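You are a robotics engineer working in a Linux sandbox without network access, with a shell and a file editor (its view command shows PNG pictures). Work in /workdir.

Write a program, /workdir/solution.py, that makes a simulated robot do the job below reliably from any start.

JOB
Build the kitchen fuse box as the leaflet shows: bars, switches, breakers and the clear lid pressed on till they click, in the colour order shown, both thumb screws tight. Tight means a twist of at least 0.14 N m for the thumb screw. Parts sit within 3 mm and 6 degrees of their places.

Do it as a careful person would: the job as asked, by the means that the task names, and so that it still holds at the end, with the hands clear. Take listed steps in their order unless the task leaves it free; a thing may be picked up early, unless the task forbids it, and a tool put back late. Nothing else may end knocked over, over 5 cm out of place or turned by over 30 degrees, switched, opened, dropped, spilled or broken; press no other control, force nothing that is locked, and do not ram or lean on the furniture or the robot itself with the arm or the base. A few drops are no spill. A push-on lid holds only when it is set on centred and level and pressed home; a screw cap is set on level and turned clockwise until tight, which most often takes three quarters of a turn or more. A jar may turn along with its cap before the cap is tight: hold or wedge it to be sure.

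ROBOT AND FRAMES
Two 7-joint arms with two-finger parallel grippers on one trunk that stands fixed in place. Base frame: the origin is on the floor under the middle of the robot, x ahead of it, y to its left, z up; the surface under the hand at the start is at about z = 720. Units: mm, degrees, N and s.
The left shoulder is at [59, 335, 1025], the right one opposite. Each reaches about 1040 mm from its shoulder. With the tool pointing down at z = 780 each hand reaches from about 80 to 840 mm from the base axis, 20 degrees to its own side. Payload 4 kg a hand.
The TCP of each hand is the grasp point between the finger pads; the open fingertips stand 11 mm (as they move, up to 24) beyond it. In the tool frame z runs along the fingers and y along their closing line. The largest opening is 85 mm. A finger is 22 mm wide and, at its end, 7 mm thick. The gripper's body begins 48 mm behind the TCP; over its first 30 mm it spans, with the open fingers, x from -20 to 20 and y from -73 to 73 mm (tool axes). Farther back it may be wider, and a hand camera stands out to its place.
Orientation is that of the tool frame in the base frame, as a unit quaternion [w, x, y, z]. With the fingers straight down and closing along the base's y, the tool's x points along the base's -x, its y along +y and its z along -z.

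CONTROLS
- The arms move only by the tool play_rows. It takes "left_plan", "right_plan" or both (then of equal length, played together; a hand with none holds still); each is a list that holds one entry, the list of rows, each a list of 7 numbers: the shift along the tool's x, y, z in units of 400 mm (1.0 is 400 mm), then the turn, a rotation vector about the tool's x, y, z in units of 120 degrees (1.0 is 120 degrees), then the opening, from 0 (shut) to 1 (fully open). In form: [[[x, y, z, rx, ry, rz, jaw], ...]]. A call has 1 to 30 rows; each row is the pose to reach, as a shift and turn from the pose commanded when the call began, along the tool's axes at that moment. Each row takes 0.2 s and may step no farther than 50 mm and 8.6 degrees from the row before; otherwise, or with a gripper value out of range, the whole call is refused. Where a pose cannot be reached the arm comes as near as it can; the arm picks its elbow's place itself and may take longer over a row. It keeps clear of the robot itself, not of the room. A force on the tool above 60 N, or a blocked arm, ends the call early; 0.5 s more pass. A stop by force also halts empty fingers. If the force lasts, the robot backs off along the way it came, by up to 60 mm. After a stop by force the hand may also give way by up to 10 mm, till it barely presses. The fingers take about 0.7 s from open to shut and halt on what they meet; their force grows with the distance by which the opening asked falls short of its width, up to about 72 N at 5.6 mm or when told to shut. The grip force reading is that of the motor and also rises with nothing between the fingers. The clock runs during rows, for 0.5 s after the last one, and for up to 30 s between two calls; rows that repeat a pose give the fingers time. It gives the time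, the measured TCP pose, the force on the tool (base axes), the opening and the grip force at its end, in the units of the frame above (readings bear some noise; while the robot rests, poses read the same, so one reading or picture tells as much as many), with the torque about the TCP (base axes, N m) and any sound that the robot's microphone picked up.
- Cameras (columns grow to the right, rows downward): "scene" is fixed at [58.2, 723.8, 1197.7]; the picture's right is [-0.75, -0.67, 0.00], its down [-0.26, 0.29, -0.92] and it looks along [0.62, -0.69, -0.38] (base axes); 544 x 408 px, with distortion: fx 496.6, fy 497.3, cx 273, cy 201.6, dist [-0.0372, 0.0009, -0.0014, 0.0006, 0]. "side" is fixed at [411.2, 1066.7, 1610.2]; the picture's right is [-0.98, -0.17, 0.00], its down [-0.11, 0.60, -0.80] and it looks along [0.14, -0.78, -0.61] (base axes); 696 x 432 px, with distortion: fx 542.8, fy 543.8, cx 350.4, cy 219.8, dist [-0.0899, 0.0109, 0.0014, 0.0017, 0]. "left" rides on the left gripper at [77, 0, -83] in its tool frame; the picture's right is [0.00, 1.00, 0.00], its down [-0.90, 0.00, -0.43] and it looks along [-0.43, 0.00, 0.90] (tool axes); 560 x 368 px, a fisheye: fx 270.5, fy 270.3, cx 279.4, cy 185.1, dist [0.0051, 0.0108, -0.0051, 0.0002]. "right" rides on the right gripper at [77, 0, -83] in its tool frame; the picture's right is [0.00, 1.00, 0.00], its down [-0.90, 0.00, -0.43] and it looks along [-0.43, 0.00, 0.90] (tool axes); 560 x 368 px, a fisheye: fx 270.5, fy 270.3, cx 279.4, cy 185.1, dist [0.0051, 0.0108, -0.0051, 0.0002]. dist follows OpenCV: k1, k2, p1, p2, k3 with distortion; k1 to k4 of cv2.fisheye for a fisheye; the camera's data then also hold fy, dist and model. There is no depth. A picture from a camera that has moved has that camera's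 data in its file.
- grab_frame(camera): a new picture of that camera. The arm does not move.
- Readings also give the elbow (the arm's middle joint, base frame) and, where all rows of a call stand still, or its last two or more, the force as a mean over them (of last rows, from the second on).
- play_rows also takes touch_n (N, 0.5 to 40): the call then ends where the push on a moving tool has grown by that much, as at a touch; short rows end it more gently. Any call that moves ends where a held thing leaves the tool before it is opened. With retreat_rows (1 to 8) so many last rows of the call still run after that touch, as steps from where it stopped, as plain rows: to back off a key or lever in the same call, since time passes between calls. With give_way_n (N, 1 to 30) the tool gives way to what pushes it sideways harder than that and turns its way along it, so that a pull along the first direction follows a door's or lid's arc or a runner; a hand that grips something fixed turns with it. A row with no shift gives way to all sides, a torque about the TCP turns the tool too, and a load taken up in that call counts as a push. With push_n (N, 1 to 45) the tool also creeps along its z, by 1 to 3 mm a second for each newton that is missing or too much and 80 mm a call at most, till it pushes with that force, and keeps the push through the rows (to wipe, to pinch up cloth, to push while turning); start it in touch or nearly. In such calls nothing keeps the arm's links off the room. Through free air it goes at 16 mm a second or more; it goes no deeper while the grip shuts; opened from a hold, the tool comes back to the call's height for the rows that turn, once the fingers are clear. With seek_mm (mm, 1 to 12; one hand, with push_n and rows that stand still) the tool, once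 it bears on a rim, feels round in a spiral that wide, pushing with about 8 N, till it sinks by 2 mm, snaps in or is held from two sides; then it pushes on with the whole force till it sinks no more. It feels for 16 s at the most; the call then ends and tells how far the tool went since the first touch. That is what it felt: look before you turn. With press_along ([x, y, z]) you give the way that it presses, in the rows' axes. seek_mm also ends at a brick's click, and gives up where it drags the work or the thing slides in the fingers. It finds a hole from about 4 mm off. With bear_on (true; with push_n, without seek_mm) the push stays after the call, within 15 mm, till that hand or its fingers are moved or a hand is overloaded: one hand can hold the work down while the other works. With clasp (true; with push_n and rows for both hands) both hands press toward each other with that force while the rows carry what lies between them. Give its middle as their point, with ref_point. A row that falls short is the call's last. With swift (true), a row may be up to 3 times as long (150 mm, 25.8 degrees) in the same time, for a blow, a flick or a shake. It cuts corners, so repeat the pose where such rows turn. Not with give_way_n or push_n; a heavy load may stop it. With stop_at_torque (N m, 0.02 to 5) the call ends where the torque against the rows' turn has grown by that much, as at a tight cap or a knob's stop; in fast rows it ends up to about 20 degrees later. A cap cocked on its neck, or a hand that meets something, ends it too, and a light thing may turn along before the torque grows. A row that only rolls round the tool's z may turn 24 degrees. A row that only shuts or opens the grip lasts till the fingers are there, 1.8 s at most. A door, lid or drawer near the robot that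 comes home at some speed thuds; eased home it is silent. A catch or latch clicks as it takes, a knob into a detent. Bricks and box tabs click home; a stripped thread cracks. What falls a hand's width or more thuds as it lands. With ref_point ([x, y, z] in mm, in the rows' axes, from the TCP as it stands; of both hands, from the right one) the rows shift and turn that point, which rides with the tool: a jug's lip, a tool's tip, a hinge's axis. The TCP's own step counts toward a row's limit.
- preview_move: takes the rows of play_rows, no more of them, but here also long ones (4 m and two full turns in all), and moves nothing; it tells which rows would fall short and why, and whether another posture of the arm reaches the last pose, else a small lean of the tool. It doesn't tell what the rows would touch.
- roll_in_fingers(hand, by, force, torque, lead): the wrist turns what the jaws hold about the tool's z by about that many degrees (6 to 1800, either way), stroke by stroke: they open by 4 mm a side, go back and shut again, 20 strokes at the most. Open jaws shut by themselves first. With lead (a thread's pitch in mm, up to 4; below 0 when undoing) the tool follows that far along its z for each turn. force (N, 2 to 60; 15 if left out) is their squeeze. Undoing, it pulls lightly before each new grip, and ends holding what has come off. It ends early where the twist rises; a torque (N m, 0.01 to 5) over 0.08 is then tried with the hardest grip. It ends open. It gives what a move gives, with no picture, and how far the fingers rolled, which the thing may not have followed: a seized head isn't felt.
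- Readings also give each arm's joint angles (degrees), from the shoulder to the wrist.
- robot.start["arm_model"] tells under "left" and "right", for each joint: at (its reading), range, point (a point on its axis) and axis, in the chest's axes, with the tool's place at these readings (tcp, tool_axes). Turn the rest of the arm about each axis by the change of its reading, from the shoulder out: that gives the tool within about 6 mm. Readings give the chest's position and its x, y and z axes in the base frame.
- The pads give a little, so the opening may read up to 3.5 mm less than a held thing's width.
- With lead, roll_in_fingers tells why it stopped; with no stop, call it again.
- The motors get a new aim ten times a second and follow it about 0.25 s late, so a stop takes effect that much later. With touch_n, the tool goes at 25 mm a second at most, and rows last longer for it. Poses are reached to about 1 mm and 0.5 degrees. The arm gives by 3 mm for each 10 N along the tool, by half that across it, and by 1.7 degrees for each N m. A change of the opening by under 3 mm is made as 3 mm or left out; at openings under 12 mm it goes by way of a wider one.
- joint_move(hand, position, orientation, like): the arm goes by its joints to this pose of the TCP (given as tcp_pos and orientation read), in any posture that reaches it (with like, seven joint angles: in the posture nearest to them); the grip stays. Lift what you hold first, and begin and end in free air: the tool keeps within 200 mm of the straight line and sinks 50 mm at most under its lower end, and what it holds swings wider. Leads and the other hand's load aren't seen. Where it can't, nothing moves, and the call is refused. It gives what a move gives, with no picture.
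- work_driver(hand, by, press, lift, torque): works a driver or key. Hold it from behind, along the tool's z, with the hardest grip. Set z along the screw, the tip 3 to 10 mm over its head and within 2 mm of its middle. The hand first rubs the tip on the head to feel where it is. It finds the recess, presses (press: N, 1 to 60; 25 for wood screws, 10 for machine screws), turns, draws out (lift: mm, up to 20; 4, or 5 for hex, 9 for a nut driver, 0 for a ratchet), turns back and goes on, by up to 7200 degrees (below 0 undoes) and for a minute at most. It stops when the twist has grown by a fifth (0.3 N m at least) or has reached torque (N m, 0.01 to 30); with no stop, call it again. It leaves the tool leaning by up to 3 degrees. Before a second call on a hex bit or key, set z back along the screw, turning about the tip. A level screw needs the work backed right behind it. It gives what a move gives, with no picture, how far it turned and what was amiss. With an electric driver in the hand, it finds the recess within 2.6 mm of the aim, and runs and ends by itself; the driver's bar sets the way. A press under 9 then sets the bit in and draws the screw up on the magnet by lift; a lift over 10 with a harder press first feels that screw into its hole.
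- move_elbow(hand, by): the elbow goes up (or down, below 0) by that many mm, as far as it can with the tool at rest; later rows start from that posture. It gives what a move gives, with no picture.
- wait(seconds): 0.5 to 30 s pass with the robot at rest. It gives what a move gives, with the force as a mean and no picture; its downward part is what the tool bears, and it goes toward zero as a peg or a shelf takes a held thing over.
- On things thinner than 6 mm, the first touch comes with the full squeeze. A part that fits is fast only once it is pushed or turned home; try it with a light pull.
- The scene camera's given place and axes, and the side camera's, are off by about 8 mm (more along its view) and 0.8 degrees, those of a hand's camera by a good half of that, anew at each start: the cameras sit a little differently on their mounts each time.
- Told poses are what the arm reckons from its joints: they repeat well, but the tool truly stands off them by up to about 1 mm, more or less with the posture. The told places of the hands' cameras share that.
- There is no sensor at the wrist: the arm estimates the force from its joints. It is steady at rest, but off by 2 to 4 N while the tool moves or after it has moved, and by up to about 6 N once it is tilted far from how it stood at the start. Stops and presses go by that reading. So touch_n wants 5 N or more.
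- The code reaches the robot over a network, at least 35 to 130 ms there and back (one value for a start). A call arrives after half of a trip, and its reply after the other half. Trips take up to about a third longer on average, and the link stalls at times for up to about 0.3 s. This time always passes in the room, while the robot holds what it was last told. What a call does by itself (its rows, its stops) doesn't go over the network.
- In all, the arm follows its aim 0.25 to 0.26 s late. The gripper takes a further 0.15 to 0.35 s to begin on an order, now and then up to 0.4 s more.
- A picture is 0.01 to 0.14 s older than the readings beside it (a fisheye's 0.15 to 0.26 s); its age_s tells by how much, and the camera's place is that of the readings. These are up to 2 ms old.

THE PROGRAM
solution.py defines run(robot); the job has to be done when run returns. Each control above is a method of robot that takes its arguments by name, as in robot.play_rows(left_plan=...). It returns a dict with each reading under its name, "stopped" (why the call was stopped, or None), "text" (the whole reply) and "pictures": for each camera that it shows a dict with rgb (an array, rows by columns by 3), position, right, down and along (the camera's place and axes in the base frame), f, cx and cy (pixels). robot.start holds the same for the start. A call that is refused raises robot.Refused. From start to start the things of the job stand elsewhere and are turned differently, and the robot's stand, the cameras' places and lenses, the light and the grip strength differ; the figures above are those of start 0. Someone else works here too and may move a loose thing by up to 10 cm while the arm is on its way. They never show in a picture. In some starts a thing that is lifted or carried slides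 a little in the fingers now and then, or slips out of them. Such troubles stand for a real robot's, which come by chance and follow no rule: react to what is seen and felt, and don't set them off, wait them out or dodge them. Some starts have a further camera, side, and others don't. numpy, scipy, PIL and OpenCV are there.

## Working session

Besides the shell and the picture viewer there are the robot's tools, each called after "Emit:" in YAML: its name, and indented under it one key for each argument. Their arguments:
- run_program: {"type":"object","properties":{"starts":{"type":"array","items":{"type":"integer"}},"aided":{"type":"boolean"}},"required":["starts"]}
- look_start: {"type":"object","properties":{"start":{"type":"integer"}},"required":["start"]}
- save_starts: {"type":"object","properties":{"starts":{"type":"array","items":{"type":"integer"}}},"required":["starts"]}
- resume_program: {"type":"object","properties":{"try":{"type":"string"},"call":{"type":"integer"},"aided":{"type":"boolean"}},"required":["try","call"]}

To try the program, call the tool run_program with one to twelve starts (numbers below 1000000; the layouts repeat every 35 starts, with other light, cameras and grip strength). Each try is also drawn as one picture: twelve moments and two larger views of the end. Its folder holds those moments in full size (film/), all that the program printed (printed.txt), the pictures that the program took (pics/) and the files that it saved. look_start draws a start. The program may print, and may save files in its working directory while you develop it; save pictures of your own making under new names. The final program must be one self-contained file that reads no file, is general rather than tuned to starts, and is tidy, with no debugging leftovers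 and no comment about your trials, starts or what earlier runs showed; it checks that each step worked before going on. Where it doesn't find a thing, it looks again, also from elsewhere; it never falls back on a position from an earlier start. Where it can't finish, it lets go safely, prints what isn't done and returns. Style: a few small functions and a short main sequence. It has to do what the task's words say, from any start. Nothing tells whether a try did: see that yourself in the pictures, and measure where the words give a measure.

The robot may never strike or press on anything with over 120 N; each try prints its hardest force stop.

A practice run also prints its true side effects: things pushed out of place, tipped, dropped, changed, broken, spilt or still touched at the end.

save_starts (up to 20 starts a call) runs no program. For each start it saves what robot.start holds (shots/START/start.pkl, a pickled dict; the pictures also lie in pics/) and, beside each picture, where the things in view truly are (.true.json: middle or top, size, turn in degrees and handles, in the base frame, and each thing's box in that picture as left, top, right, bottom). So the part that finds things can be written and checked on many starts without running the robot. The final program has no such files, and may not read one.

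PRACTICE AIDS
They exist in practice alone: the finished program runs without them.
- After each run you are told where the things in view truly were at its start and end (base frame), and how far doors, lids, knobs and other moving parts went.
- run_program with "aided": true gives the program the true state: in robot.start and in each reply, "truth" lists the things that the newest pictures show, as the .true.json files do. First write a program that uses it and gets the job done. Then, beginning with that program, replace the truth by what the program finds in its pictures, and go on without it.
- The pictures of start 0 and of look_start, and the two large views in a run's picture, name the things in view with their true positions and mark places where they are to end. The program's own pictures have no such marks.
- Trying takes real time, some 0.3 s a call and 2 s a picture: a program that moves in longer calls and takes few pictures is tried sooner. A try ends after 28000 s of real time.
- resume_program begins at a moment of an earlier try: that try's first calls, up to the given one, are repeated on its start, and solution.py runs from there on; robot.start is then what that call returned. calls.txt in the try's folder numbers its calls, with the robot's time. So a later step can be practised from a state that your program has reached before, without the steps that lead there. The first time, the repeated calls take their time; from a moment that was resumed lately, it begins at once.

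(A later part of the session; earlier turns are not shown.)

```bash
cd /workdir && cat src/l_main.py src/j_world.py
```

```text
# ---------------------------------------------------------------- the job

def next_hop(bench, part):
    """Which part to move next for this one's sake, and how: itself, or one that is or will be in the way."""
    box, room = bench.base.pose, bench.room(part)
    others = sorted((other for other in bench.loose() if other is not part and other.pose is not None), key=lambda other: norm(other.middle - part.middle))
    for other in others if part.shape is COVER else ():
        x, y, _ = carry(inv(box), other.middle[None])[0] / BASE.high
        if x > -1 and abs(y) < (1.32 if x > 1 else 1) and (hop := hop_aside(bench.room(other, margins=TIGHT), other, box[:3, 3])):
            return other, hop
    seats = [shift(0, 0, height) @ box @ part.seat for height in part.releases]
    if hop := hop_towards(room, part, part.shape is GROMMET and part.tumbled and room.rests(part, [Z]) or seats):
        return part, hop
    near = [] if room.reaches(part) else [other for other in others if norm(other.middle - part.middle) < 170]
    for count, other in enumerate(near, 1):
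        if bench.room(part, *near[:count]).reaches(part) and (hop := hop_aside(bench.room(other), other, part.middle)):
            return other, hop
    if hop := hop_aside(bench.room(part, margins=TIGHT), part, part.middle):
        return part, hop
    part.lose('cannot be grasped')


def advance(bench, part):
    """Takes the next step towards fitting a part."""
    for arm in bench.arms:
        if arm.load:
            return set_aside(bench, arm)
    if bench.stale:
        return bench.look_over()
    for other in bench.loose():
        if not other.sure and (other.handled or other is part):
            return bench.search(other)
    seat = bench.base.pose @ part.seat
    distance, angle = part.offset(seat)
    if angle < 6 and distance < 3 and not part.snaps and part.shape is not SCREW:
        return part.fit_in(bench.base.pose)
    if part.shape is SCREW and distance < part.entry and angle < 15:
        return tighten(bench, part)
    if part.shape is GROMMET and part.tumbled and abs(part.pose[2, 2]) > 0.9:
        return tell_way_up(bench, part)
    mover, hop = next_hop(bench, part)
    if not mover.sure:
        return bench.search(mover)
    pick(bench, mover, hop)
    (insert if norm((hop.target - seat)[:2, 3]) < 1 else put_down)(bench, hop.arm, hop.target)


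def attempt(step, *arguments):
    """Takes a step and tells whether it went well; whatever went wrong is left to the next step to put right."""
    try:
        step(*arguments)
    except Exception as trouble:
        print(f'Trouble: {trouble}')
        return False
    return True


def fit_part(bench, part):
    """Keeps at one part until it is in or has given too much trouble."""
    patience = 60
    while patience > 0 and not part.fitted:
        patience -= 1 if attempt(advance, bench, part) else 3
    return part.fitted


def run(robot):
    bench = Bench(robot)
    if attempt(bench.survey) or attempt(bench.survey):
        for part in bench.parts:
            if not fit_part(bench, part):
                break
    for arm in bench.arms:
        if arm.load:
            attempt(set_aside, bench, arm)
        attempt(bench.park, arm)
    print('Not done: ' + ', '.join(part.name for part in bench.loose()) if bench.loose() else 'The fuse box is built.')


# ---------------------------------------------------------------- moving about and keeping track

OVERVIEW = [(560, 460, 1000), (740, 460, 1040), (740, 280, 1040), (560, 280, 1000), (560, 100, 1000), (740, 100, 1040)]
CALIBRATION = [(25, 0, 0), (25, 90, 0), (55, 20, 0), (25, -90, 0), (10, -150, 0)]
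ALL_ROUND, FARTHER_OUT = [(0, -120, 18), (0, 0, 12), (0, 120, 18)], [(10, 110, 0), (25, 0, 0), (10, -110, 0)]
NEAR, ON_THE_LEVEL, ON_THE_BENCH = (5, 3, 2, 1.2, 0.8), np.array([1, 1, 0, 0, 0, 1]), (3, 3, 0.7, 0.3, 0.3, 3)


def slab(name, size, height, pose):
    return Thing(name, Shape([Block('', *size, (0, height))], 0), pose)


def passing_over(arm, heights, tools, gap):
    """The tool poses, raised to a level at which the hand and its load clear the heights, and drawn within reach."""
    widths = [round(arm.grip)] if arm.load else [0, FULL_OPENING - PLAY]
    points = np.vstack([points for width in widths for points in hand_points(width)])
    points = np.r_[points, carry(arm.held, arm.load.shape.edge)] if arm.load else points
    for _ in range(4):
        tools = arm.kinematics.within_reach(tools)
        places = carry(tools, points)
        level = (tools[:, 2, 3] + (height_at(heights, places) + gap - places[..., 2]).max(1)).max()
        tools[:, 2, 3] = np.maximum(tools[:, 2, 3], level)
    return arm.kinematics.within_reach(tools)


def fly(arm, heights, goal, *later):
    """Brings a hand over everything to the goal, or as near above it as there is room; an empty hand opens there."""
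    goal = passing_over(arm, heights, goal[None], 12)[0]
    posture = arm.posture(goal, *later)
    count = int(max(norm((goal - arm.pose)[:3, 3]) / 39, np.abs(posture - arm.joints).max() / 7.5)) + 2
    path = np.linspace(arm.pose, goal, count)
    path[1:-1, :3, :3] = arm.kinematics.orientation(np.linspace(arm.joints, posture, count))[1:-1]
    path = passing_over(arm, np.maximum(heights, MAT_TOP + 62), path, 22)
    if (rise := path[0, 2, 3] - arm.pose[2, 3]) > 3:
        arm.move(*arm.column(arm.pose, 0, rise)[1:])
    arrived = arm.move(*path[1:])
    if arm.stopped:
        raise Trouble(f'the {arm.side} arm was stopped on its way')
    if not arrived or np.abs(posture - arm.joints).max() > 25:
        arm.move(arm.column(arm.pose, 0, 30)[-1])
        arm.swing(arm.column(path[-1], 0, 30)[-1], posture)
    arm.move(*arm.column(goal, arm.pose[2, 3] - goal[2, 3], 0)[1:], jaw=None if arm.load else FULL_OPENING, still=2)


def find_box(views):
    """The pose of the box's base, which stands on the mat."""
    scan = Scan(views, [slab('mat', (2000, 2000), MAT_THICKNESS, shift(700, 0, TABLE))], [], BENCH_LOW, BENCH_HIGH)
    guesses = scan.guesses(Thing('base', BASE), (Z,), 4, False)
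    fits = [refine(BASE, pose, views, []) for guess in guesses for pose in (guess, reversed_pose(BASE, guess))]
    return max(fits, key=lambda found: found[1], default=(None, 0))


def upright_at(pose, height):
    """The pose's place and heading, level at this height."""
    return shift(*pose[:2, 3], height) @ turn(Z, np.degrees(np.arctan2(pose[1, 0], pose[0, 0])))


def calibrate(views, box):
    """Corrects the cameras' places and colours by pictures of the box; returns its pose and the share of its edges met."""
    for reaches in ((16, 16, 12, 12, 10, 10), (10, 10, 7, 7, 5, 5), (7, 5, 5, 3, 3, 2), (4, 3, 2, 1.2, 0.8), (2, 1.2, 0.8, 0.8)):
        box, support = fit(BASE, box, views, slack=(5, 5, 3, 0.1, 0.1, 1), reaches=reaches, remount=1)
    points, samples = carry(box, BASE.face), collections.defaultdict(list)
    for view in views:
        facing = (BASE.face_colour == 'white') & ((unit(view.pose[:3, 3] - points) @ box[:3, :3] * BASE.face_out).sum(1) > 0.5)
        samples[view.mount] += list(sample(view.rgb, view.project(points[unhidden(view, points, facing, [(BASE, box)])])))
    for mount, colours in samples.items():
        mount.white = np.median(colours, 0)
    return upright_at(box, MAT_TOP), support


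class Bench:
    """The two arms, and what is known of the things round them; that is stale once a hand has met something unforeseen."""

    def __init__(self, robot):
        self.arms, self.parts = [Arm(robot, side) for side in ('left', 'right')], kit()
        self.mat, self.base, self.stale = Thing('mat', MAT), Thing('base', BASE), False
        self.scenery = [slab('unseen', (900, 2000), 130, shift(900, 0, TABLE))]

    def things(self, *but):
        but = [*but, *(arm.load for arm in self.arms)]
        return [thing for thing in (self.mat, self.base, *self.scenery, *self.parts) if thing.pose is not None and thing not in but]

    def loose(self):
        return [part for part in self.parts if not part.fitted]

    def fitted(self):
        return [part for part in self.parts if part.fitted]

    def room(self, *but, margins=MARGINS):
        return Room(self.arms, self.things(*but), margins)

    def park(self, *arms):
        for arm in arms:
            if norm((arm.pose - arm.parking)[:3, 3]) > 100:
                fly(arm, height_map(self.things(), 25), arm.parking)

    def travel(self, arm, goal, *later):
        self.park(*(other for other in self.arms if other is not arm))
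        fly(arm, height_map(self.things(), 25), goal, *later)

    def overview(self, offset):
        """Pictures of the whole bench from straight above."""
        for (arm, side), place in itertools.product(zip(self.arms, BOTH), OVERVIEW):
            self.travel(arm, shift(np.add(place, offset) * (1, side, 1)) @ DOWN @ turn(Z, 90) @ inv(CAMERA))
            yield arm.look()

    def peer(self, arm, point, distance, angles):
        """Pictures of a spot, with the hand at each of these leans towards the robot, headings and tilts."""
        heading = np.degrees(np.arctan2(*(point - arm.kinematics.shoulder)[1::-1]))
        for lean, yaw, tilt in angles:
            camera = turn(Z, heading) @ turn(Y, -lean) @ turn(Z, yaw) @ turn(Y, tilt) @ DOWN @ CAMERA
            self.travel(arm, shift(point - camera[:3, 3] - distance * camera[:3, 2]) @ camera @ inv(CAMERA))
            yield arm.look()

    def survey(self):
        """Finds the box, learns the cameras' errors from it, and finds all that lies round it."""
        views = []
        for offset in ((0, 0, 0), (-40, -80, 0), (30, 60, 30)):
            views += self.overview(offset)
            if self.base.pose is None:
                self.meet_box(views)
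            if self.base.pose is not None and self.take_stock(views):
                return
        if self.base.pose is None:
            raise Trouble('the box is not to be found')

    def meet_box(self, views):
        box, mark = find_box(views)
        if mark < 0.2:
            return
        close = [view for arm in self.arms[::-1] for view in self.peer(arm, box[:3, 3] + 13 * Z, 270, CALIBRATION)]
        box, support = calibrate(close, upright_at(box, MAT_TOP))
        if support > 0.4:
            self.mat.place(box), self.base.place(box)
            heaps = find_heaps(Scan(views, [self.mat], [], BENCH_LOW, BENCH_HIGH))
            self.scenery = [Thing('leaflet', LEAFLET, find_leaflet(views, box, solids([self.base]))[0]), Thing('clutter', SURROUNDINGS, box), *heaps]

    def locate(self, parts, views, middle, reach, least):
        """Looks in pictures for parts within reach of a spot: round the box, then in and on it."""
        box, built = self.base.pose, [self.base, *self.fitted()]
        low, high = np.maximum(middle - reach, BENCH_LOW), np.minimum(middle + reach, BENCH_HIGH - (100, 0))
        find(parts, views, [self.mat], [*self.things(self.mat), slab('roof', (170, 250), 40, box)], low, high, least)
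        low, high = np.maximum(low, box[:2, 3] - BASE.high[:2]), np.minimum(high, box[:2, 3] + BASE.high[:2])
        if (high - low > 20).all():
            find([part for part in parts if part.handled], views, [self.mat, *built], self.things(self.mat, *built), low, high, max(least, 0.42))

    def take_stock(self, views):
        """Finds the loose parts anew, the plain blank last; tells whether none is missing."""
        loose = self.loose()
        for part in loose:
            part.pose = None
        for parts in ([part for part in loose if part.name != 'blank module'], loose):
            self.locate(parts, views, self.base.pose[:2, 3], 520, 0)
        for part in loose:
            part.sure = part.pose is not None and part.pose[2, 2] > 0.9
            part.tumbled |= part.handled or not part.sure
        return all(part.pose is not None for part in loose)

    def look_over(self):
        """Takes stock again, each time from slightly different places."""
        self.take_stock(list(self.overview(np.random.default_rng().uniform(-40, 40, 3))))
        self.stale = False

    def search(self, part):
        """Looks for a part from all round where it was last known, then farther out, then over the whole bench."""
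        if part.pose is not None:
            last, spot, part.pose = part.pose, part.middle, None
            spot[2] = min(spot[2], height_at(height_map(self.things()), spot) + 15)
            arm = min(self.arms, key=lambda arm: norm(arm.kinematics.shoulder - spot))
            views, part.glimpses = part.glimpses, []
            for distance, angles, reach, least in ((185, ALL_ROUND, 90, 0.5), (320, FARTHER_OUT, 230, 0)):
                views += self.peer(arm, spot, distance, angles)
                self.locate([part], views, spot[:2], reach, least)
                if part.pose is not None:
                    way, angle = part.offset(last)
                    part.sure, part.tumbled = way < 90 or part.pose[2, 2] > 0.9, part.tumbled or way > 10 or angle > 20
                    return
        part.tumbled = True
        self.look_over()
        if part.pose is None:
            part.lose('is not to be found')

    def sight(self, part, view, guesses, slack=ON_THE_BENCH, least=0.25):
        """Corrects a part's pose by one picture, which has to show it near one of the guesses."""
        others = neighbours(part.shape, part.pose, solids(self.things(part, self.mat)))
        guesses = [*guesses, settle(part.shape, guesses[0], [view], others, (4, 2), ON_THE_LEVEL)]
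        fits = [fit(part.shape, guess, [view], others, slack, shift(part.middle), NEAR, STEADY) for guess in guesses]
        marks = [abs(support * colour_mark(colour_tests(part.shape, pose, [view], others), pose)) ** 0.5 for pose, support in fits]
        if max(marks) < least:
            part.glimpses = [view]
            part.lose('is not where it was')
        part.place(fits[np.argmax(marks)][0])
        if min(part.offset(guess)[0] for guess in guesses[:-1]) > 8:
            part.lose('has moved')
        return marks

    def box_in(self, view, *hiding):
        """The box's pose as one picture shows it; where the mat has slid, what is on it is taken to have gone along."""
        shape, box = assembly(tuple(self.fitted())), self.base.pose
        others = [(other, pose) for other, pose in [*solids(self.things(self.mat, self.base, *self.fitted())), *hiding] if other is not LID]
        fits = [fit(shape, box, [view], neighbours(shape, box, others), slack, None, reaches, STEADY)
                for slack, reaches in (((1.5, 1.5, 1, 0.15, 0.15, 0.2), NEAR), ((8, 8, 1, 0.15, 0.15, 2), (16, 11, 8, *NEAR)))]
        pose, support = fits[fits[1][1] > fits[0][1] + 0.1]
        if support < 0.15:
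            raise Trouble('the box is not to be seen')
        slide = upright_at(pose, MAT_TOP) @ inv(box)
        if norm(carry(slide @ box, BASE.corners) - carry(box, BASE.corners)).max() > 3.5:
            for thing in self.things(*self.scenery):
                thing.place(slide @ thing.pose)
        return pose
```

```bash
cd /workdir && cat src/e_arm.py src/i_kit.py src/b_parts.py
```

```text
# ---------------------------------------------------------------- one arm

FULL_OPENING = 85
DOWN = turn(X, 180)


class Trouble(Exception):
    """A step did not go as planned."""


class Arm:
    """An arm with its gripper and its camera.

    load is the part in its fingers, held that part's pose in the tool frame and grip its width;
    snapped tells whether that part has been heard to snap in, and not to pop out since.
    """

    def __init__(self, robot, side):
        self.robot, self.side, self.kinematics = robot, side, Kinematics(robot.start, side)
        self.parking = shift(self.kinematics.shoulder * (1, 1.35, 1) + 360 * X) @ turn(Y, -10) @ DOWN
        self.bias, self.mount, self.load, self.held, self.grip, self.snapped = np.zeros(3), Mount(), None, SAME, 0, False
        self.note(robot.start)
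        self.jaw = min(self.width, FULL_OPENING)
        self.view(robot.start)

    def note(self, reply):
        """Takes in the readings of a reply."""
        position, quaternion, self.joints, self.width, self.force, self.squeeze = (
            np.array(reply[f'{self.side}_{name}']) for name in ('tcp_pos', 'orientation', 'joint angles', 'grip_width', 'force', 'grasp_force'))
        self.pose = shift(position - self.bias)
        self.pose[:3, :3] = Rotation.from_quat(np.roll(quaternion, -1)).as_matrix()
        self.text, self.stopped = reply['text'], reply.get('stopped') or ''
        self.snapped = (self.snapped or 'snap' in self.text or 'click' in self.text) and 'pop' not in self.text
        if self.load and self.width < self.grip / 2:
            self.unload().lose('has slipped out of the fingers')

    def unload(self):
        """Takes the load to be no longer held, and to be where the fingers left it."""
        part, self.load = self.load, None
        part.place(self.pose @ self.held)
        return part

    def move(self, *goals, jaw=None, step=40, still=0, **options):
        """Goes straight from goal to goal, then rests for so many rows; tells whether it got there unhindered."""
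        self.jaw = self.jaw if jaw is None else min(jaw, FULL_OPENING)
        path = [self.pose]
        for goal in goals:
            way = apart(goal, path[-1])
            count = int(max(norm(way[:3]) / step, norm(way[3:]) / (24 if options.get('swift') else 8))) + 1
            path += list(nudge(path[-1], way * np.arange(1, count + 1)[:, None] / count))
        path = np.array(path[1:] + path[-1:] * still)
        while len(path):
            rows = untwist(inv(self.pose) @ path[:30]) / np.repeat([400, 120], 3)
            rows = np.c_[rows, np.full(len(rows), self.jaw / FULL_OPENING)]
            self.note(self.robot.play_rows(**{f'{self.side}_plan': [rows.tolist()]}, **options))
            if 'left the tool' in self.stopped:
                path = path[norm(apart(path[:30], self.pose)).argmin():]
            elif self.stopped or 'out of reach' in self.text:
                return False
            else:
                path = path[30:]
        return True

    def posture(self, goal, *later):
        """Joint angles for a pose, with the elbow where it also suits the later poses."""
        joints, awkward = self.kinematics.postures(np.array([goal, *later]))
        wraps = np.abs(np.diff(joints, axis=0)).max((0, 2), initial=0) > 180
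        return joints[0, (awkward.max(0) + 50 * wraps + np.abs(joints[0] - self.joints).max(1) / 100).argmin()]

    def swing(self, goal, posture):
        """Goes by the joints through free air; where the robot finds no way, the elbow is raised first."""
        quaternion = np.roll(Rotation.from_matrix(goal[:3, :3]).as_quat(), 1)
        order = dict(hand=self.side, position=(goal[:3, 3] + self.bias).tolist(), orientation=quaternion.tolist(), like=posture.tolist())
        try:
            self.note(self.robot.joint_move(**order))
        except self.robot.Refused:
            self.note(self.robot.move_elbow(hand=self.side, by=150))
            self.note(self.robot.joint_move(**order))

    def column(self, tool, *heights, along_pads=False):
        """Poses from one height over a tool pose to another, drawn in where they would be out of reach."""
        way = unit(Z - along_pads * tool[2, 1] * tool[:3, 1])
        count = int(abs(heights[1] - heights[0]) / 39) + 2
        return self.kinematics.within_reach(np.array([shift(way * height) @ tool for height in np.linspace(*heights, count)]))

    def view(self, reply):
        """The reply's picture; its camera place shows by how much the position readings are off."""
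        view = View(reply['pictures'][self.side], self.mount, float(self.width))
        self.bias = self.bias + self.pose[:3, 3] - view.tool[:3, 3]
        self.pose[:3, 3] = view.tool[:3, 3]
        return view

    def look(self):
        return self.view(self.robot.grab_frame(camera=self.side))


# ---------------------------------------------------------------- the leaflet's steps

RAIL = (('main switch', 'red', 2), ('earth leakage switch', 'yellow', 2), ('purple breaker', 'purple', 1), ('blue breaker', 'blue', 1),
        ('black breaker', 'dark', 1), ('black breaker', 'dark', 1), ('orange breaker', 'orange', 1), ('green breaker', 'green', 1),
        ('blank module', 'grey', 1))


class Part(Thing):
    """A thing that goes into the box.

    seat is its place in the box, releases are the heights above that at which the fingers may let go,
    and entry is the height within which it is in its guides. It comes down a sidestep clear of its neighbour.
    misses counts, by their width, the grasps that did not hold it.
    """

    def __init__(self, name, shape, grips, seat, entry, snaps=False, releases=(0,), sidestep=0, steady_ups=None, **symmetry):
        super().__init__(name, shape, **symmetry)
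        self.grips, self.seat, self.entry, self.snaps, self.releases, self.sidestep = grips, seat, entry, snaps, releases, sidestep
        self.steady_ups, self.misses = steady_ups or self.ups, collections.Counter()
        self.sure = self.handled = self.tumbled = self.fitted = False

    def lose(self, why):
        """Marks it as to be looked for."""
        self.sure = False
        raise Trouble(f'the {self.name} {why}')

    def fit_in(self, box):
        self.fitted = True
        self.place(box @ self.seat)

    def offset(self, pose):
        """By how many mm and degrees it is off a pose."""
        ways = apart(middle_of(self.shape, self.pose @ self.twins), middle_of(self.shape, pose))
        return norm(ways[:, :3]).min(), norm(ways[:, 3:]).min()


def grommets():
    rubber = Block('', 10, 31.8, (0, 28.8))
    grips = [grip_across(X, GROMMET, rubber, [1]), grip_across(Y, GROMMET, rubber, [1]), grip_across(Z, GROMMET, rubber)]
    return [Part('grommet', GROMMET, grips, shift(83.5, k * SLOT_PITCH, 10.6), 25.5, releases=(0, 4, 8, 12, 16), twins=2, ups=(Z, X), odd_ups=(Y,))
            for k in (1, 0, -1)]


def bars():
    shape, plastic = bar_shape('blue'), Block('', 14, 56, (0, 20))
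    grips = [grip_across(X, shape, plastic, [1]), grip_across(Y, shape, plastic, [1]), grip_across(Z, shape, Block('', 10, 51.6, (0, 27)))]
    return [*(Part(f'{colour} bar', bar_shape(colour), grips, shift(56, y, 3), 4.5, True, twins=2, ups=(Z, X), odd_ups=(-Z,))
              for colour, y in (('blue', 42), ('green', -42))),
            Part('busbar', BUSBAR, [grip_across(X, BUSBAR, Block('', 12, 160, (2, 21.6)))], shift(-53, 1.5 * PITCH, 3), 6.5, odd_ups=(-X, -Z))]


@functools.cache
def module_grips(ways):
    shape, width = module_shape('red', ways), 18 * ways - 0.2
    return [grip_across(X, shape, Block('', 45, width, (49, 67))), grip_across(Y, shape, Block('', 45, width, (10, 67))),
            *(grip_across(axis, shape, Block('', (s * 23, s * 41), width, (0, 49))) for s in BOTH for axis in (Y, Z))]


def modules():
    """The switches, the breakers and the blank, from right to left."""
    start = -5.5 * PITCH
    for name, colour, ways in RAIL:
        symmetry = dict(twins=2, ups=(Z, Y), odd_ups=(X,)) if colour == 'grey' else dict(ups=(Z, Y, -Y), odd_ups=(X, -X))
        yield Part(name, module_shape(colour, ways), module_grips(ways), shift(0, start + ways * PITCH / 2, 5.9), 3.2, True, sidestep=4, **symmetry)
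        start += ways * PITCH


def closures():
    """The cover, the screws and the lid; the fingers stay off the lid's foot, where one would jam against the cover's handle."""
    knob = [grip_across(X, SCREW, Block('', 19.8, 6, (17, 30)), [1])]
    handle = grip_across(X, COVER, Block('', (40.5, 52.5), 109, (18.8, 33)))
    rims = [grip_across(X, COVER, Block('', (-85, -23.5), 109, (0, 18.8))),
            *(grip_across(Y, COVER, Block('', 47, (s * 102.8, s * 125), (0, 18.8))) for s in BOTH)]
    lid = grip_across(X, Shape([*LID.blocks, Block('', 90, 212, (0, 7))], 0), Block('', 53, (10, 55), (0, 28)), [1])
    return [Part('cover', COVER, [handle, *(rim._replace(costs=rim.costs + 4, leeway=4) for rim in rims)], shift(0, 0, 40.5), 6),
            *(Part('thumb screw', SCREW, knob, shift(*s * POST, 44.1), 8.5, releases=(4.7,), steady_ups=(X,), twins=24, ups=(Z, X), odd_ups=(-Z,))
              for s in (-1, 1)),
            Part('clear lid', LID, [lid], shift(0, 0, 60.5), 6, True, twins=2)]


@functools.cache
def assembly(parts):
    """The shape of the base with these parts in their seats."""
    return Shape(BASE.blocks + [block.shifted(part.seat[:3, 3]) for part in parts for block in part.shape.blocks], 5)


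def kit():
    """All parts in the order in which they go in."""
    return [*grommets(), *bars(), *modules(), *closures()]


# ---------------------------------------------------------------- the kit
# Every shape has its origin under its middle and lies as it does in the finished box:
# x towards the back wall, y along the rail, z up.

PITCH, SLOT_PITCH, POST = 18.6, 55, np.array([64, 105])
MAT_THICKNESS = 12


def frame(colour, x, y, inner, wall, z):
    """Four walls round an opening."""
    long, wide = inner[0] / 2, inner[1] / 2
    return ([Block(colour, (x + s * long, x + s * (long + wall)), (y - wide - wall, y + wide + wall), z) for s in BOTH]
            + [Block(colour, (x - long, x + long), (y + s * wide, y + s * (wide + wall)), z) for s in BOTH])


def base_shape():
    cuts = np.sort(np.r_[-125, 125, [k * SLOT_PITCH + s * 13.3 for k in (-1, 0, 1) for s in BOTH]])
    blocks = [Block('white', 170, 250, (0, 3)), Block('white', (-85, -82), 250, (3, 40)), Block('white', (82, 85), 250, (3, 14)),
              *(Block('white', (82, 85), span, (14, 40)) for span in cuts.reshape(4, 2)), Block('steel', 35, 11 * PITCH, (3, 10.5)),
              *frame('blue', 56, 42, (15, 57), 2.8, (3, 9.8)), *frame('green', 56, -42, (15, 57), 2.8, (3, 9.8))]
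    for s in BOTH:
        end = 1.5 * PITCH + s * 80.6
        blocks += [Block('white', 164, (s * 122, s * 125), (3, 40)), Block('grey', 39.6, (s * 102.3, s * 108.2), (3, 29.8)),
                   disc('white', *s * POST, 6.6, (3, 41)), disc('brass', *s * POST, 6.6, (41, 55.8)),
                   Block('orange', (-62.3, -43.7), (end, end + s * 2.7), (3, 12))]
        for t in BOTH:
            blocks += [Block('white', (t * 75, t * 81), (s * 115, s * 121), (3, 52)),
                       Block('orange', (t * 6.6 - 53, t * 9.3 - 53), (end - s * 5.6, end), (3, 12))]
    return Shape(blocks, 5)


@functools.cache
def module_shape(colour, ways):
    """A switch or breaker; the grey one is the blank."""
    body, width = 'grey' if colour == 'grey' else 'white', 18 * ways - 0.2
    blocks = [Block(body, 82, width, (4.6, 49)), Block(body, 45, width, (49, 67)),
              *(Block(body, (s * 18, s * 41), width, (0, 4.6)) for s in BOTH)]
    if colour != 'grey':
        blocks += [Block(colour, (-15.8, -8.4), width - 5.4, (67, 76.5)), Block(colour, (2, 21.2), width - 2.6, (67, 67.1)),
                   *(disc('mark', s * 32, 18 * k - 9 * (ways - 1), 3.4, (49, 49.1)) for s in BOTH for k in range(ways))]
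    return Shape(blocks)


def bar_shape(colour):
    return Shape([Block(colour, 14, 56, (0, 20)), Block('metal', 10, 51.6, (20, 27))], 3)


def cover_shape():
    return Shape([*(Block('white', (s * 23.5, s * 85), 250, (16, 18.8)) for s in BOTH),
                  *(Block('white', 47, (s * 102.8, s * 125), (16, 18.8)) for s in BOTH), *frame('white', 0, 0, (164, 244), 3, (0, 16)),
                  Block('grey', (40.5, 52.5), 109, (18.8, 33)), Block('yellow', (-70, -56), (-20, 80), (18.8, 18.9)),
                  *(disc('mark', *s * POST, 2.5, (18.8, 18.9)) for s in BOTH)], 7)


def mat_shape():
    """The mat with its jig and holders, in the frame of the box."""
    blocks = [Block('mat', (-185, 100), 828, (-MAT_THICKNESS, 0))]
    for s in BOTH:
        blocks += [Block('wood', (s * 86, s * 95), 176, (0, 8)), Block('wood', 118, (s * 126, s * 135), (0, 8)),
                   *frame('wood', -154, s * 30 - 115, (6, 6), 8, (0, 12))]
    return Shape(blocks + [wall for y in (-28, 36, 100) for wall in frame('wood', -167, y, (11, 34), 4.2, (0, 6))], 0)


@functools.cache
def hand_shape(opening):
    """The gripper's pads, links and body in the tool frame."""
    gap, tip = opening / 2, fingertip(opening)
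    swing = np.radians(46 * (1 - opening / 85))
    inner = (13.2, -77.5), (gap + 6.7, tip - 44.5)
    outer = (30.6 + 31.5 * np.cos(swing), -86 + 31.5 * np.sin(swing)), (gap + 24.7, tip - 51)
    blocks = [Block('dark', 22, (s * gap, s * (gap + 7)), (tip - 37.5, tip)) for s in BOTH]
    blocks += [Block('dark', 22, (s * (gap + 7), s * (gap + 12)), (tip - 38, tip - 16)) for s in BOTH]
    for s in BOTH:
        blocks.append(Block('dark', 28, (s * (gap + 2), s * (gap + 31)), (tip - 56, tip - 38)))
        for link, width in ((inner, 39), (outer, 28)):
            blocks += [Block('dark', width, (s * (y - 7), s * (y + 7)), (z - 7, z + 7)) for y, z in np.linspace(*link, 6)]
    return Shape(blocks + [Block('dark', 62, 86, (-95, -66))], 0)


def fingertip(opening):
    """How far the fingertips stand beyond the TCP."""
    return np.sqrt(57.5 ** 2 - (opening / 2 - 5.7) ** 2) - 33


MAT = mat_shape()
LEAFLET = Shape([Block('white', (0, 2), 424, (0, 300))], 14)
SURROUNDINGS = Shape([Block('', 900, (s * 700, s * 999), 500) for s in BOTH], 0)
BASE = base_shape()
COVER = cover_shape()
LID = Shape([Block('clear', 53, 212, (0, 28))], 6)
SCREW = Shape([disc('dark', 0, 0, 9.9, (17, 30)), disc('steel', 0, 0, 5, (14.5, 17)), disc('steel', 0, 0, 2.5, (0, 14.5))], 2.5)
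GROMMET = Shape([*(Block('dark', (s * 2, s * 5), 31.8, (0, 28.8)) for s in BOTH), Block('dark', 4, 25.6, (3, 28.8))], 3)
BUSBAR = Shape([Block('orange', 12, 160, (0, 21.6)),
                *(Block('orange', (6, 26), (y - 2.5, y + 2.5), (0, 1.4)) for y in (np.arange(8) - 3.5) * PITCH)], 5)
```

```bash
cd /workdir && cat src/f_bench.py
```

```text
# ---------------------------------------------------------------- the bench and what is on it

TABLE, TABLE_EDGE = 720, 460
MAT_TOP = TABLE + MAT_THICKNESS
AREA_LOW, AREA_SIZE = np.array([400, -800]), (700, 1600)
BENCH_LOW, BENCH_HIGH = np.array([450, -750]), np.array([1050, 650])


class Thing:
    """Something on the bench.

    twins counts the turns about its z after which it is the same; ups are the sides that it may have on top, odd_ups unlikely ones.
    glimpses are pictures that did not show it where it was thought to be.
    """

    def __init__(self, name, shape, pose=None, twins=1, ups=(Z,), odd_ups=()):
        self.name, self.shape, self.ups, self.odd_ups = name, shape, ups, odd_ups
        self.twins, self.pose, self.last = np.array([turn(Z, k * 360 / twins) for k in range(twins)]), None, None
        if pose is not None:
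            self.place(pose)

    def place(self, pose):
        self.pose, self.last, self.relief, self.glimpses = pose, pose, relief(self.shape, pose), []

    @property
    def middle(self):
        return middle_of(self.shape, self.pose)[:3, 3]

    def resting(self, up):
        """Its pose with that side on top, lying on the origin."""
        axis = np.cross(up, Z)
        pose = turn(unit(axis) if axis.any() else X, np.degrees(np.arccos(up[2]))) @ shift(-self.shape.centre)
        return shift(0, 0, -carry(pose, self.shape.corners)[:, 2].min()) @ pose


def middle_of(shape, pose):
    return pose @ shift(shape.centre)


def relief(shape, pose):
    """The cells of the height map that a shape covers, and its height over each."""
    corners = carry(pose, shape.corners)[:, :2] - AREA_LOW
    low, high = (np.clip(c, 0, AREA_SIZE).astype(int) for c in (corners.min(0), corners.max(0) + 2))
    tops, slopes = np.zeros(high - low, np.float32), 1 / (pose[2, :3] + 1e-9)
    for block, own in zip(shape.blocks, corners.reshape(-1, 8, 2)):
        first, last = (np.clip(c, low, high).astype(int) for c in (own.min(0), own.max(0) + 2))
        cells = np.stack(np.mgrid[first[0]:last[0], first[1]:last[1]], -1) + AREA_LOW
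        local = (cells - pose[:2, 3]) @ pose[:2, :3] - pose[2, 3] * pose[2, :3] - block.mid
        reach = (block.half + 0.3) * np.abs(slopes)
        enter, leave = (-local * slopes - reach).max(-1), (-local * slopes + reach).min(-1)
        met = enter < leave
        if block.round and abs(pose[2, 2]) > 0.99:
            met &= norm(local[..., :2] + leave[..., None] * pose[2, :2]) < block.half[0]
        patch = tops[tuple(map(slice, first - low, last - low))]
        np.maximum(patch, leave * met, out=patch)
    return tuple(map(slice, low, high)), tops


def height_map(things, margin=0):
    """How high the things stand over each square millimetre, widened by a margin."""
    heights = np.full(AREA_SIZE, TABLE, np.float32)
    for cells, tops in (thing.relief for thing in things):
        np.maximum(heights[cells], tops, out=heights[cells])
    return cv2.dilate(heights, cv2.getStructuringElement(cv2.MORPH_ELLIPSE, (2 * margin + 1,) * 2))


def height_at(heights, points):
    cells = np.clip(points[..., :2] - AREA_LOW + 0.5, 0, np.array(AREA_SIZE) - 1).astype(int)
    return heights[cells[..., 0], cells[..., 1]]


def solids(things):
    return [(thing.shape, thing.pose) for thing in things]


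# ---------------------------------------------------------------- finding things by colour and outline

HUES = {'red': (-4, 0.3), 'cloth': (-46, 0.42), 'orange': (-50, 0.4), 'brass': (-72, 0.38), 'yellow': (-84, 0.38),
        'green': (-141, 0.3), 'blue': (122, 0.18), 'purple': (61, 0.2)}
SHADES = {'white': (-0.65, 9), 'grey': (-0.95, 0.7), 'steel': (-1.2, 9), 'dark': (-9, -0.25)}
CELL, LEVELS = 3, 12 * np.arange(8)
LATTICE = np.array(list(itertools.product((-1, 0, 1), repeat=3)))
SEARCH_STEPS = np.r_[np.zeros((1, 6)), np.eye(6), -np.eye(6)]


def likeness(colour, tones):
    """How like the colour the tones are, from -1 to 1."""
    red, blue, light = np.moveaxis(tones, -1, 0)
    depth = np.hypot(red, blue)
    if colour == 'clear':
        return np.clip(blue * 12 + 1.6, -1, 1)
    if colour == 'metal':
        pale = (depth < 0.3) & (red > -0.05) & (light > -0.25)
        return np.maximum(likeness('brass', tones), pale * 1.7 - 1)
    if colour in HUES:
        hue, least = HUES[colour]
        off = (np.degrees(np.arctan2(blue, red)) - hue + 180) % 360 - 180
        return 2 / (1 + (off / 18) ** 4) / (1 + (least / (depth + 1e-3)) ** 6) - 1
    low, high = SHADES[colour]
    neutral = 1 / (1 + (depth / (0.105 + 0.08 * np.maximum(-0.7 - light, 0))) ** 6)
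    return 2 * neutral * np.clip(np.minimum(light - low, high - light) * 4 + 0.5, 0, 1) - 1


def probes(shape, pose, eye):
    """For each colour: points that should show it, with weights above zero, and points beside them that should not."""
    eye, groups = carry(inv(pose), eye[None])[0], []
    facing = (unit(eye - shape.face) * shape.face_out).sum(1) * ~shape.hides(SAME, eye, shape.face)
    outward = unit(shape.edge_a + shape.edge_b) * shape.step
    edge_seen = ~shape.hides(SAME, eye, shape.edge)
    for colour, piece in shape.pieces.items():
        inside = np.flatnonzero((shape.face_colour == colour) & (facing > 0.25))
        beside = np.flatnonzero((shape.edge_colour == colour) & edge_seen)
        beside = beside[~piece.hides(SAME, eye, 2 * shape.edge[beside] + 0.8 * outward[beside] - eye)]
        if colour != 'mark' and len(inside) and len(beside):
            share = facing[inside].sum() ** 0.3
            inside, beside = inside[::len(inside) // 50 + 1], beside[::len(beside) // 50 + 1]
            weights = np.r_[facing[inside] / facing[inside].sum(), np.full(len(beside), -1 / len(beside))]
            groups.append((colour, np.r_[shape.face[inside], (shape.edge + outward)[beside]], weights * share))
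    total = sum(np.abs(weights).sum() for _, _, weights in groups)
    return [(colour, points, weights / total) for colour, points, weights in groups]


def silhouettes(view, others):
    """A mask of the pixels that show the other things or the hand."""
    mask = np.zeros(view.rgb.shape[:2], np.uint8)
    for shape, pose in [*others, view.hand]:
        for block in shape.blocks:
            outline = view.project(carry(pose, block.mid + block.half * LATTICE))
            cv2.fillConvexPoly(mask, cv2.convexHull(outline.round().astype(np.int32)), 1)
    return cv2.dilate(mask, np.ones((3, 3)))


class Scan:
    """The ground from above: at several heights over it, what the pictures most nearly overhead show beside the others."""

    def __init__(self, views, ground, others, low, high):
        points = np.stack(np.meshgrid(LEVELS, *map(np.arange, low, high, (CELL, CELL)), indexing='ij'), -1)[..., [1, 2, 0]].astype(np.float32)
        self.heights = height_map(ground + others)
        points[..., 2] += height_at(cv2.morphologyEx(height_map(ground, 1), cv2.MORPH_OPEN, np.ones((40, 40))), points)
        self.floor, flat = points[0], points.reshape(-1, 3)
        steep = np.array([unit(view.pose[:3, 3].astype(np.float32) - flat)[:, 2] for view in views])
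        for view, own in zip(views, steep):
            near = np.flatnonzero(own > 0.7)
            pixels = view.project(flat[near])
            own[near] += view.inside(pixels) & (sample(silhouettes(view, solids(others)), pixels) == 0)
        tones = np.full((3, *flat.shape), np.nan, np.float32)
        for rank, chosen in enumerate(np.argsort(-steep, 0)[:3]):
            for index, view in enumerate(views):
                seen = (chosen == index) & (steep[index] > 1)
                tones[rank, seen] = view.tones(flat[seen])
        self.tones, self.layers = tones.reshape(3, *points.shape), {}

    def layer(self, colour, depth):
        """How well so many pictures agree on this colour at each spot and height."""
        if (colour, depth) not in self.layers:
            like = likeness(colour, self.tones[:depth])
            mean = np.nansum(like, 0) / np.isfinite(like).sum(0).clip(1)
            self.layers[colour, depth] = np.nan_to_num((mean + np.fmin.reduce(like)) / 2, nan=-1).astype(np.float32)
        return self.layers[colour, depth]

    def spots(self, shape, rest, depth, count):
        """The places and headings at which the top view of a resting shape fits best."""
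        pad, size = int(norm(shape.high - shape.low) / CELL), self.floor.shape[:2]
        groups = [(np.pad(self.layer(colour, depth), ((0,), (pad,), (pad,)), 'edge'), points, weights)
                  for colour, points, weights in probes(shape, rest, 900 * Z)]
        best, best_yaw = np.full(size, -1.0), np.zeros(size)
        for yaw in range(0, 360, 12):
            score = np.zeros(size, np.float32)
            for layer, points, weights in groups:
                cells = np.round((carry(turn(Z, yaw) @ rest, points) - Z) / (CELL, CELL, 12)).astype(int) + (pad, pad, 0)
                for (i, j, k), weight in zip(cells, weights):
                    cv2.scaleAdd(layer[min(max(k, 0), len(LEVELS) - 1), i:i + size[0], j:j + size[1]], weight, score, score)
            best_yaw[score > best], best = yaw, np.maximum(best, score)
        peaks = sorted(map(tuple, np.argwhere((best == cv2.dilate(best, np.ones((9, 9)))) & (best > 0.12))), key=lambda cell: -best[cell])
        spots = (shift(self.floor[cell]) @ turn(Z, best_yaw[cell]) for cell in peaks)
        return list(itertools.islice((spot for spot in spots if rests_on(self.heights, shape, spot @ rest, 0.45)), count))

    def guesses(self, thing, ups, count, mix):
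        """Likely poses of a thing; with mix, each spot is tried with every side on top."""
        rests, found = [thing.resting(up) for up in ups], []
        for rest, depth in itertools.product(rests, (1, 3)):
            for spot, other in itertools.product(self.spots(thing.shape, rest, depth, count), rests if mix else [rest]):
                if all(np.abs(apart(spot @ other, pose) / (5, 5, 5, 15, 15, 15)).max() > 1 for pose in found):
                    found.append(spot @ other)
        return found


def colour_tests(shape, pose, views, others):
    """The probes that each picture shows of a shape near this pose; those beside it must not fall on the others."""
    tests = []
    for view in views:
        eye = view.pose[:3, 3]
        for colour, points, weights in probes(shape, pose, eye):
            seen = unhidden(view, eye + (carry(pose, points) - eye) * np.where(weights < 0, 1.6, 1)[:, None], weights != 0, others)
            tests.append((view, colour, points[seen], weights[seen]))
    return tests


def colour_scores(tests, poses):
    """For each test, how well the colours in its picture fit the poses."""
    return np.array([likeness(colour, view.tones(carry(poses, points))) @ weights for view, colour, points, weights in tests])


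def colour_mark(tests, pose):
    """From 0 to 1: how much more often each of the colours shows on the shape than beside it."""
    sums = collections.defaultdict(lambda: np.zeros((2, 2)))
    for view, colour, points, weights in tests:
        hits = likeness(colour, view.tones(carry(pose, points))) / 2 + 0.5
        sums[colour] += np.array([hits, 0 * hits + 1]) @ np.c_[weights, -weights].clip(0)
    hits, totals = np.reshape(list(sums.values()), (-1, 2, 2)).transpose(1, 0, 2)
    return strict_mean(hits / (totals + 0.025) @ BOTH, totals[:, 0]) if tests else 0.0


def settle(shape, pose, views, others, sizes, freedom=np.ones(6)):
    """Shifts and turns a guess about its middle until the colours fit no better."""
    scale = freedom * np.repeat([1, 100 / norm(shape.high - shape.low)], 3)
    for size in sizes:
        tests = colour_tests(shape, pose, views, others)
        for _ in range(8 if tests else 0):
            middle = middle_of(shape, pose)
            gains = colour_scores(tests, nudge(middle, SEARCH_STEPS * scale * size) @ shift(-shape.centre)).sum(0)
            steps = np.r_[SEARCH_STEPS[[0, gains.argmax()]], [unit(np.maximum(gains - gains[0], 0) @ SEARCH_STEPS) * k for k in (0.7, 1.4)]]
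            poses = nudge(middle, steps * scale * size) @ shift(-shape.centre)
            best = colour_scores(tests, poses).sum(0).argmax()
            pose = poses[best]
            if best == 0:
                break
    return pose


def nearest_views(views, point, count=5):
    """The pictures that show a spot from closest by."""
    clear = [view for view in views if len(unhidden(view, point[None], [True], []))]
    return sorted(clear, key=lambda view: norm(view.pose[:3, 3] - point) / unit(view.pose[:3, 3] - point)[2])[:count]


def neighbours(shape, pose, others):
    """Those of the others that stand close enough to hide part of a shape."""
    middle, size = middle_of(shape, pose)[None, :3, 3], norm(shape.high - shape.low) / 2
    return [(other, place) for other, place in others
            if norm((np.abs(carry(inv(place), middle)[0] - other.centre) - (other.high - other.low) / 2).clip(0)) < size + 50]


def refine(shape, guess, views, others):
    """The pose near a guess that fits colours and edges best, and a mark from 0 to 1 for that fit."""
    views, others = nearest_views(views, middle_of(shape, guess)[:3, 3]), neighbours(shape, guess, others)
    pose = settle(shape, guess, views, others, (5, 2.5))
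    if colour_mark(colour_tests(shape, pose, views, others), pose) < 0.12:
        return pose, 0.0
    pose, support = fit(shape, pose, views, others, pivot=middle_of(shape, pose), reaches=(3, 2, 1.5, 1.2, 0.8))
    return pose, abs(support * colour_mark(colour_tests(shape, pose, views, others), pose)) ** 0.5


def rests_on(heights, shape, pose, sunk=0.2):
    """Whether a shape at this pose lies on the bench, and neither floats nor sticks in something else."""
    points = carry(pose, shape.face)
    below = height_at(heights, points)
    return (np.mean(points[:, 2] < below - 5) < sunk and np.mean(points[:, 2] < np.minimum(below, MAT_TOP) - 7) < sunk / 4
            and (points[:, 2] - below).min() < 8 and points[:, 0].mean() > TABLE_EDGE + 11)


def reversed_pose(shape, pose):
    """The pose turned half round about the vertical through its middle."""
    return nudge(middle_of(shape, pose), 180 * np.eye(6)[5]) @ shift(-shape.centre)


def oddness(pose):
    """What speaks against a pose: things seldom lean or stand on their heads."""
    lean = np.degrees(np.arccos(np.abs(pose[2, :3]).max().clip(0, 1)))
    return 0.004 * np.clip(lean - 8, 0, 30) + 0.08 * (pose[2, 2] < -0.7)


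def laid_flat(shape, pose, play=2.5):
    """The pose, made to lie flat on the mat or the table if it all but does."""
    axis = np.abs(pose[2, :3]).argmax()
    tilt = np.degrees(np.cross(pose[:3, axis] * np.sign(pose[2, axis]), Z))
    flat = nudge(middle_of(shape, pose), np.r_[0, 0, 0, tilt]) @ shift(-shape.centre)
    flats = [shift(0, 0, floor - carry(flat, shape.corners)[:, 2].min()) @ flat for floor in (MAT_TOP, TABLE)]
    return next((flat for flat in flats if norm(carry(flat, shape.corners) - carry(pose, shape.corners)).max() < play), pose)


def bedded(shape, pose, views, others):
    """The pose fitted anew as one that lies flat, if it is nearly that."""
    flat, middle = laid_flat(shape, pose, 7), middle_of(shape, pose)[:3, 3]
    if flat is pose:
        return pose
    return fit(shape, flat, nearest_views(views, middle), neighbours(shape, flat, others), (3, 3, 0.05, 0.05, 0.05, 3), shift(middle))[0]


def find(things, views, ground, others, low, high, least):
    """Places those of the things that the pictures show on the ground.

    The best fits come first, and shapes of several colours prove more than plain ones; of like things, the one last seen nearest is taken.
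    """
    others = list(others)
    for stage, needed in enumerate(np.maximum((0.53, 0.42, 0.33), least)):
        missing, fits, hiding = [thing for thing in things if thing.pose is None], [], solids(ground[1:] + others)
        scan = missing and Scan(views, ground, others, low, high)
        for shape, thing in {thing.shape: thing for thing in missing}.items():
            alike = [other.last for other in missing if other.shape is shape]
            guesses = scan.guesses(thing, thing.ups + thing.odd_ups * (stage == 2), 1 + stage + len(alike), stage > 0)
            for guess in guesses + [last for last in alike if last is not None]:
                pose, mark = refine(shape, guess, views, hiding)
                fits.append((shape, pose, mark))
                if mark > 0.3 and (len(thing.twins) == 1 or pose[2, 2] < 0.8):
                    fits.append((shape, *refine(shape, reversed_pose(shape, pose), views, hiding)))
        for shape, pose, mark in sorted(fits, key=lambda found: oddness(found[1]) - found[2] - 0.06 * len(found[0].pieces)):
            alike = [thing for thing in missing if thing.shape is shape and thing.pose is None]
            if alike and mark > max(needed, least + oddness(pose)) and rests_on(height_map(ground + others), shape, pose):
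                thing = min(alike, key=lambda thing: 150 if thing.last is None else norm((thing.last - pose)[:3, 3]))
                thing.place(bedded(shape, pose, views, hiding))
                thing.mark = mark
                others.append(thing)


def find_leaflet(views, box, others):
    """The pose of the leaflet, which leans back on its stand behind the box."""
    grid = np.array([(x, y, -MAT_THICKNESS, 0, 0, yaw) for x in range(110, 260, 15) for y in range(-200, 201, 20) for yaw in range(-25, 26, 5)])
    poses = box @ twist(grid) @ turn(Y, 30)
    pose, views = poses[len(poses) // 2], nearest_views(views, carry(box, 200 * X[None])[0])
    for _ in range(2):
        pose = poses[colour_scores(colour_tests(LEAFLET, pose, views, others), poses).sum(0).argmax()]
    return fit(LEAFLET, settle(LEAFLET, pose, views, others, (8, 4, 2), np.array([1, 1, 0, 0, 0, 1])), views, others, slack=(5, 5, 1, 0.3, 1, 3))


def find_heaps(scan):
    """Cuboids round the heaps of cloth."""
    mask = cv2.morphologyEx(np.uint8(scan.layer('cloth', 3)[0] > -0.05), cv2.MORPH_OPEN, np.ones((5, 5)))
    for j, i, wide, long, area in cv2.connectedComponentsWithStats(mask)[2][1:]:
        if area * CELL ** 2 > 8000:
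            blocks = [Block('', long * CELL - 2 * inset, wide * CELL - 2 * inset, (0, top)) for inset, top in ((0, 70), (25, 125))]
            yield Thing('cloth', Shape(blocks, 0), shift(*scan.floor[i + long // 2, j + wide // 2, :2], TABLE))
```

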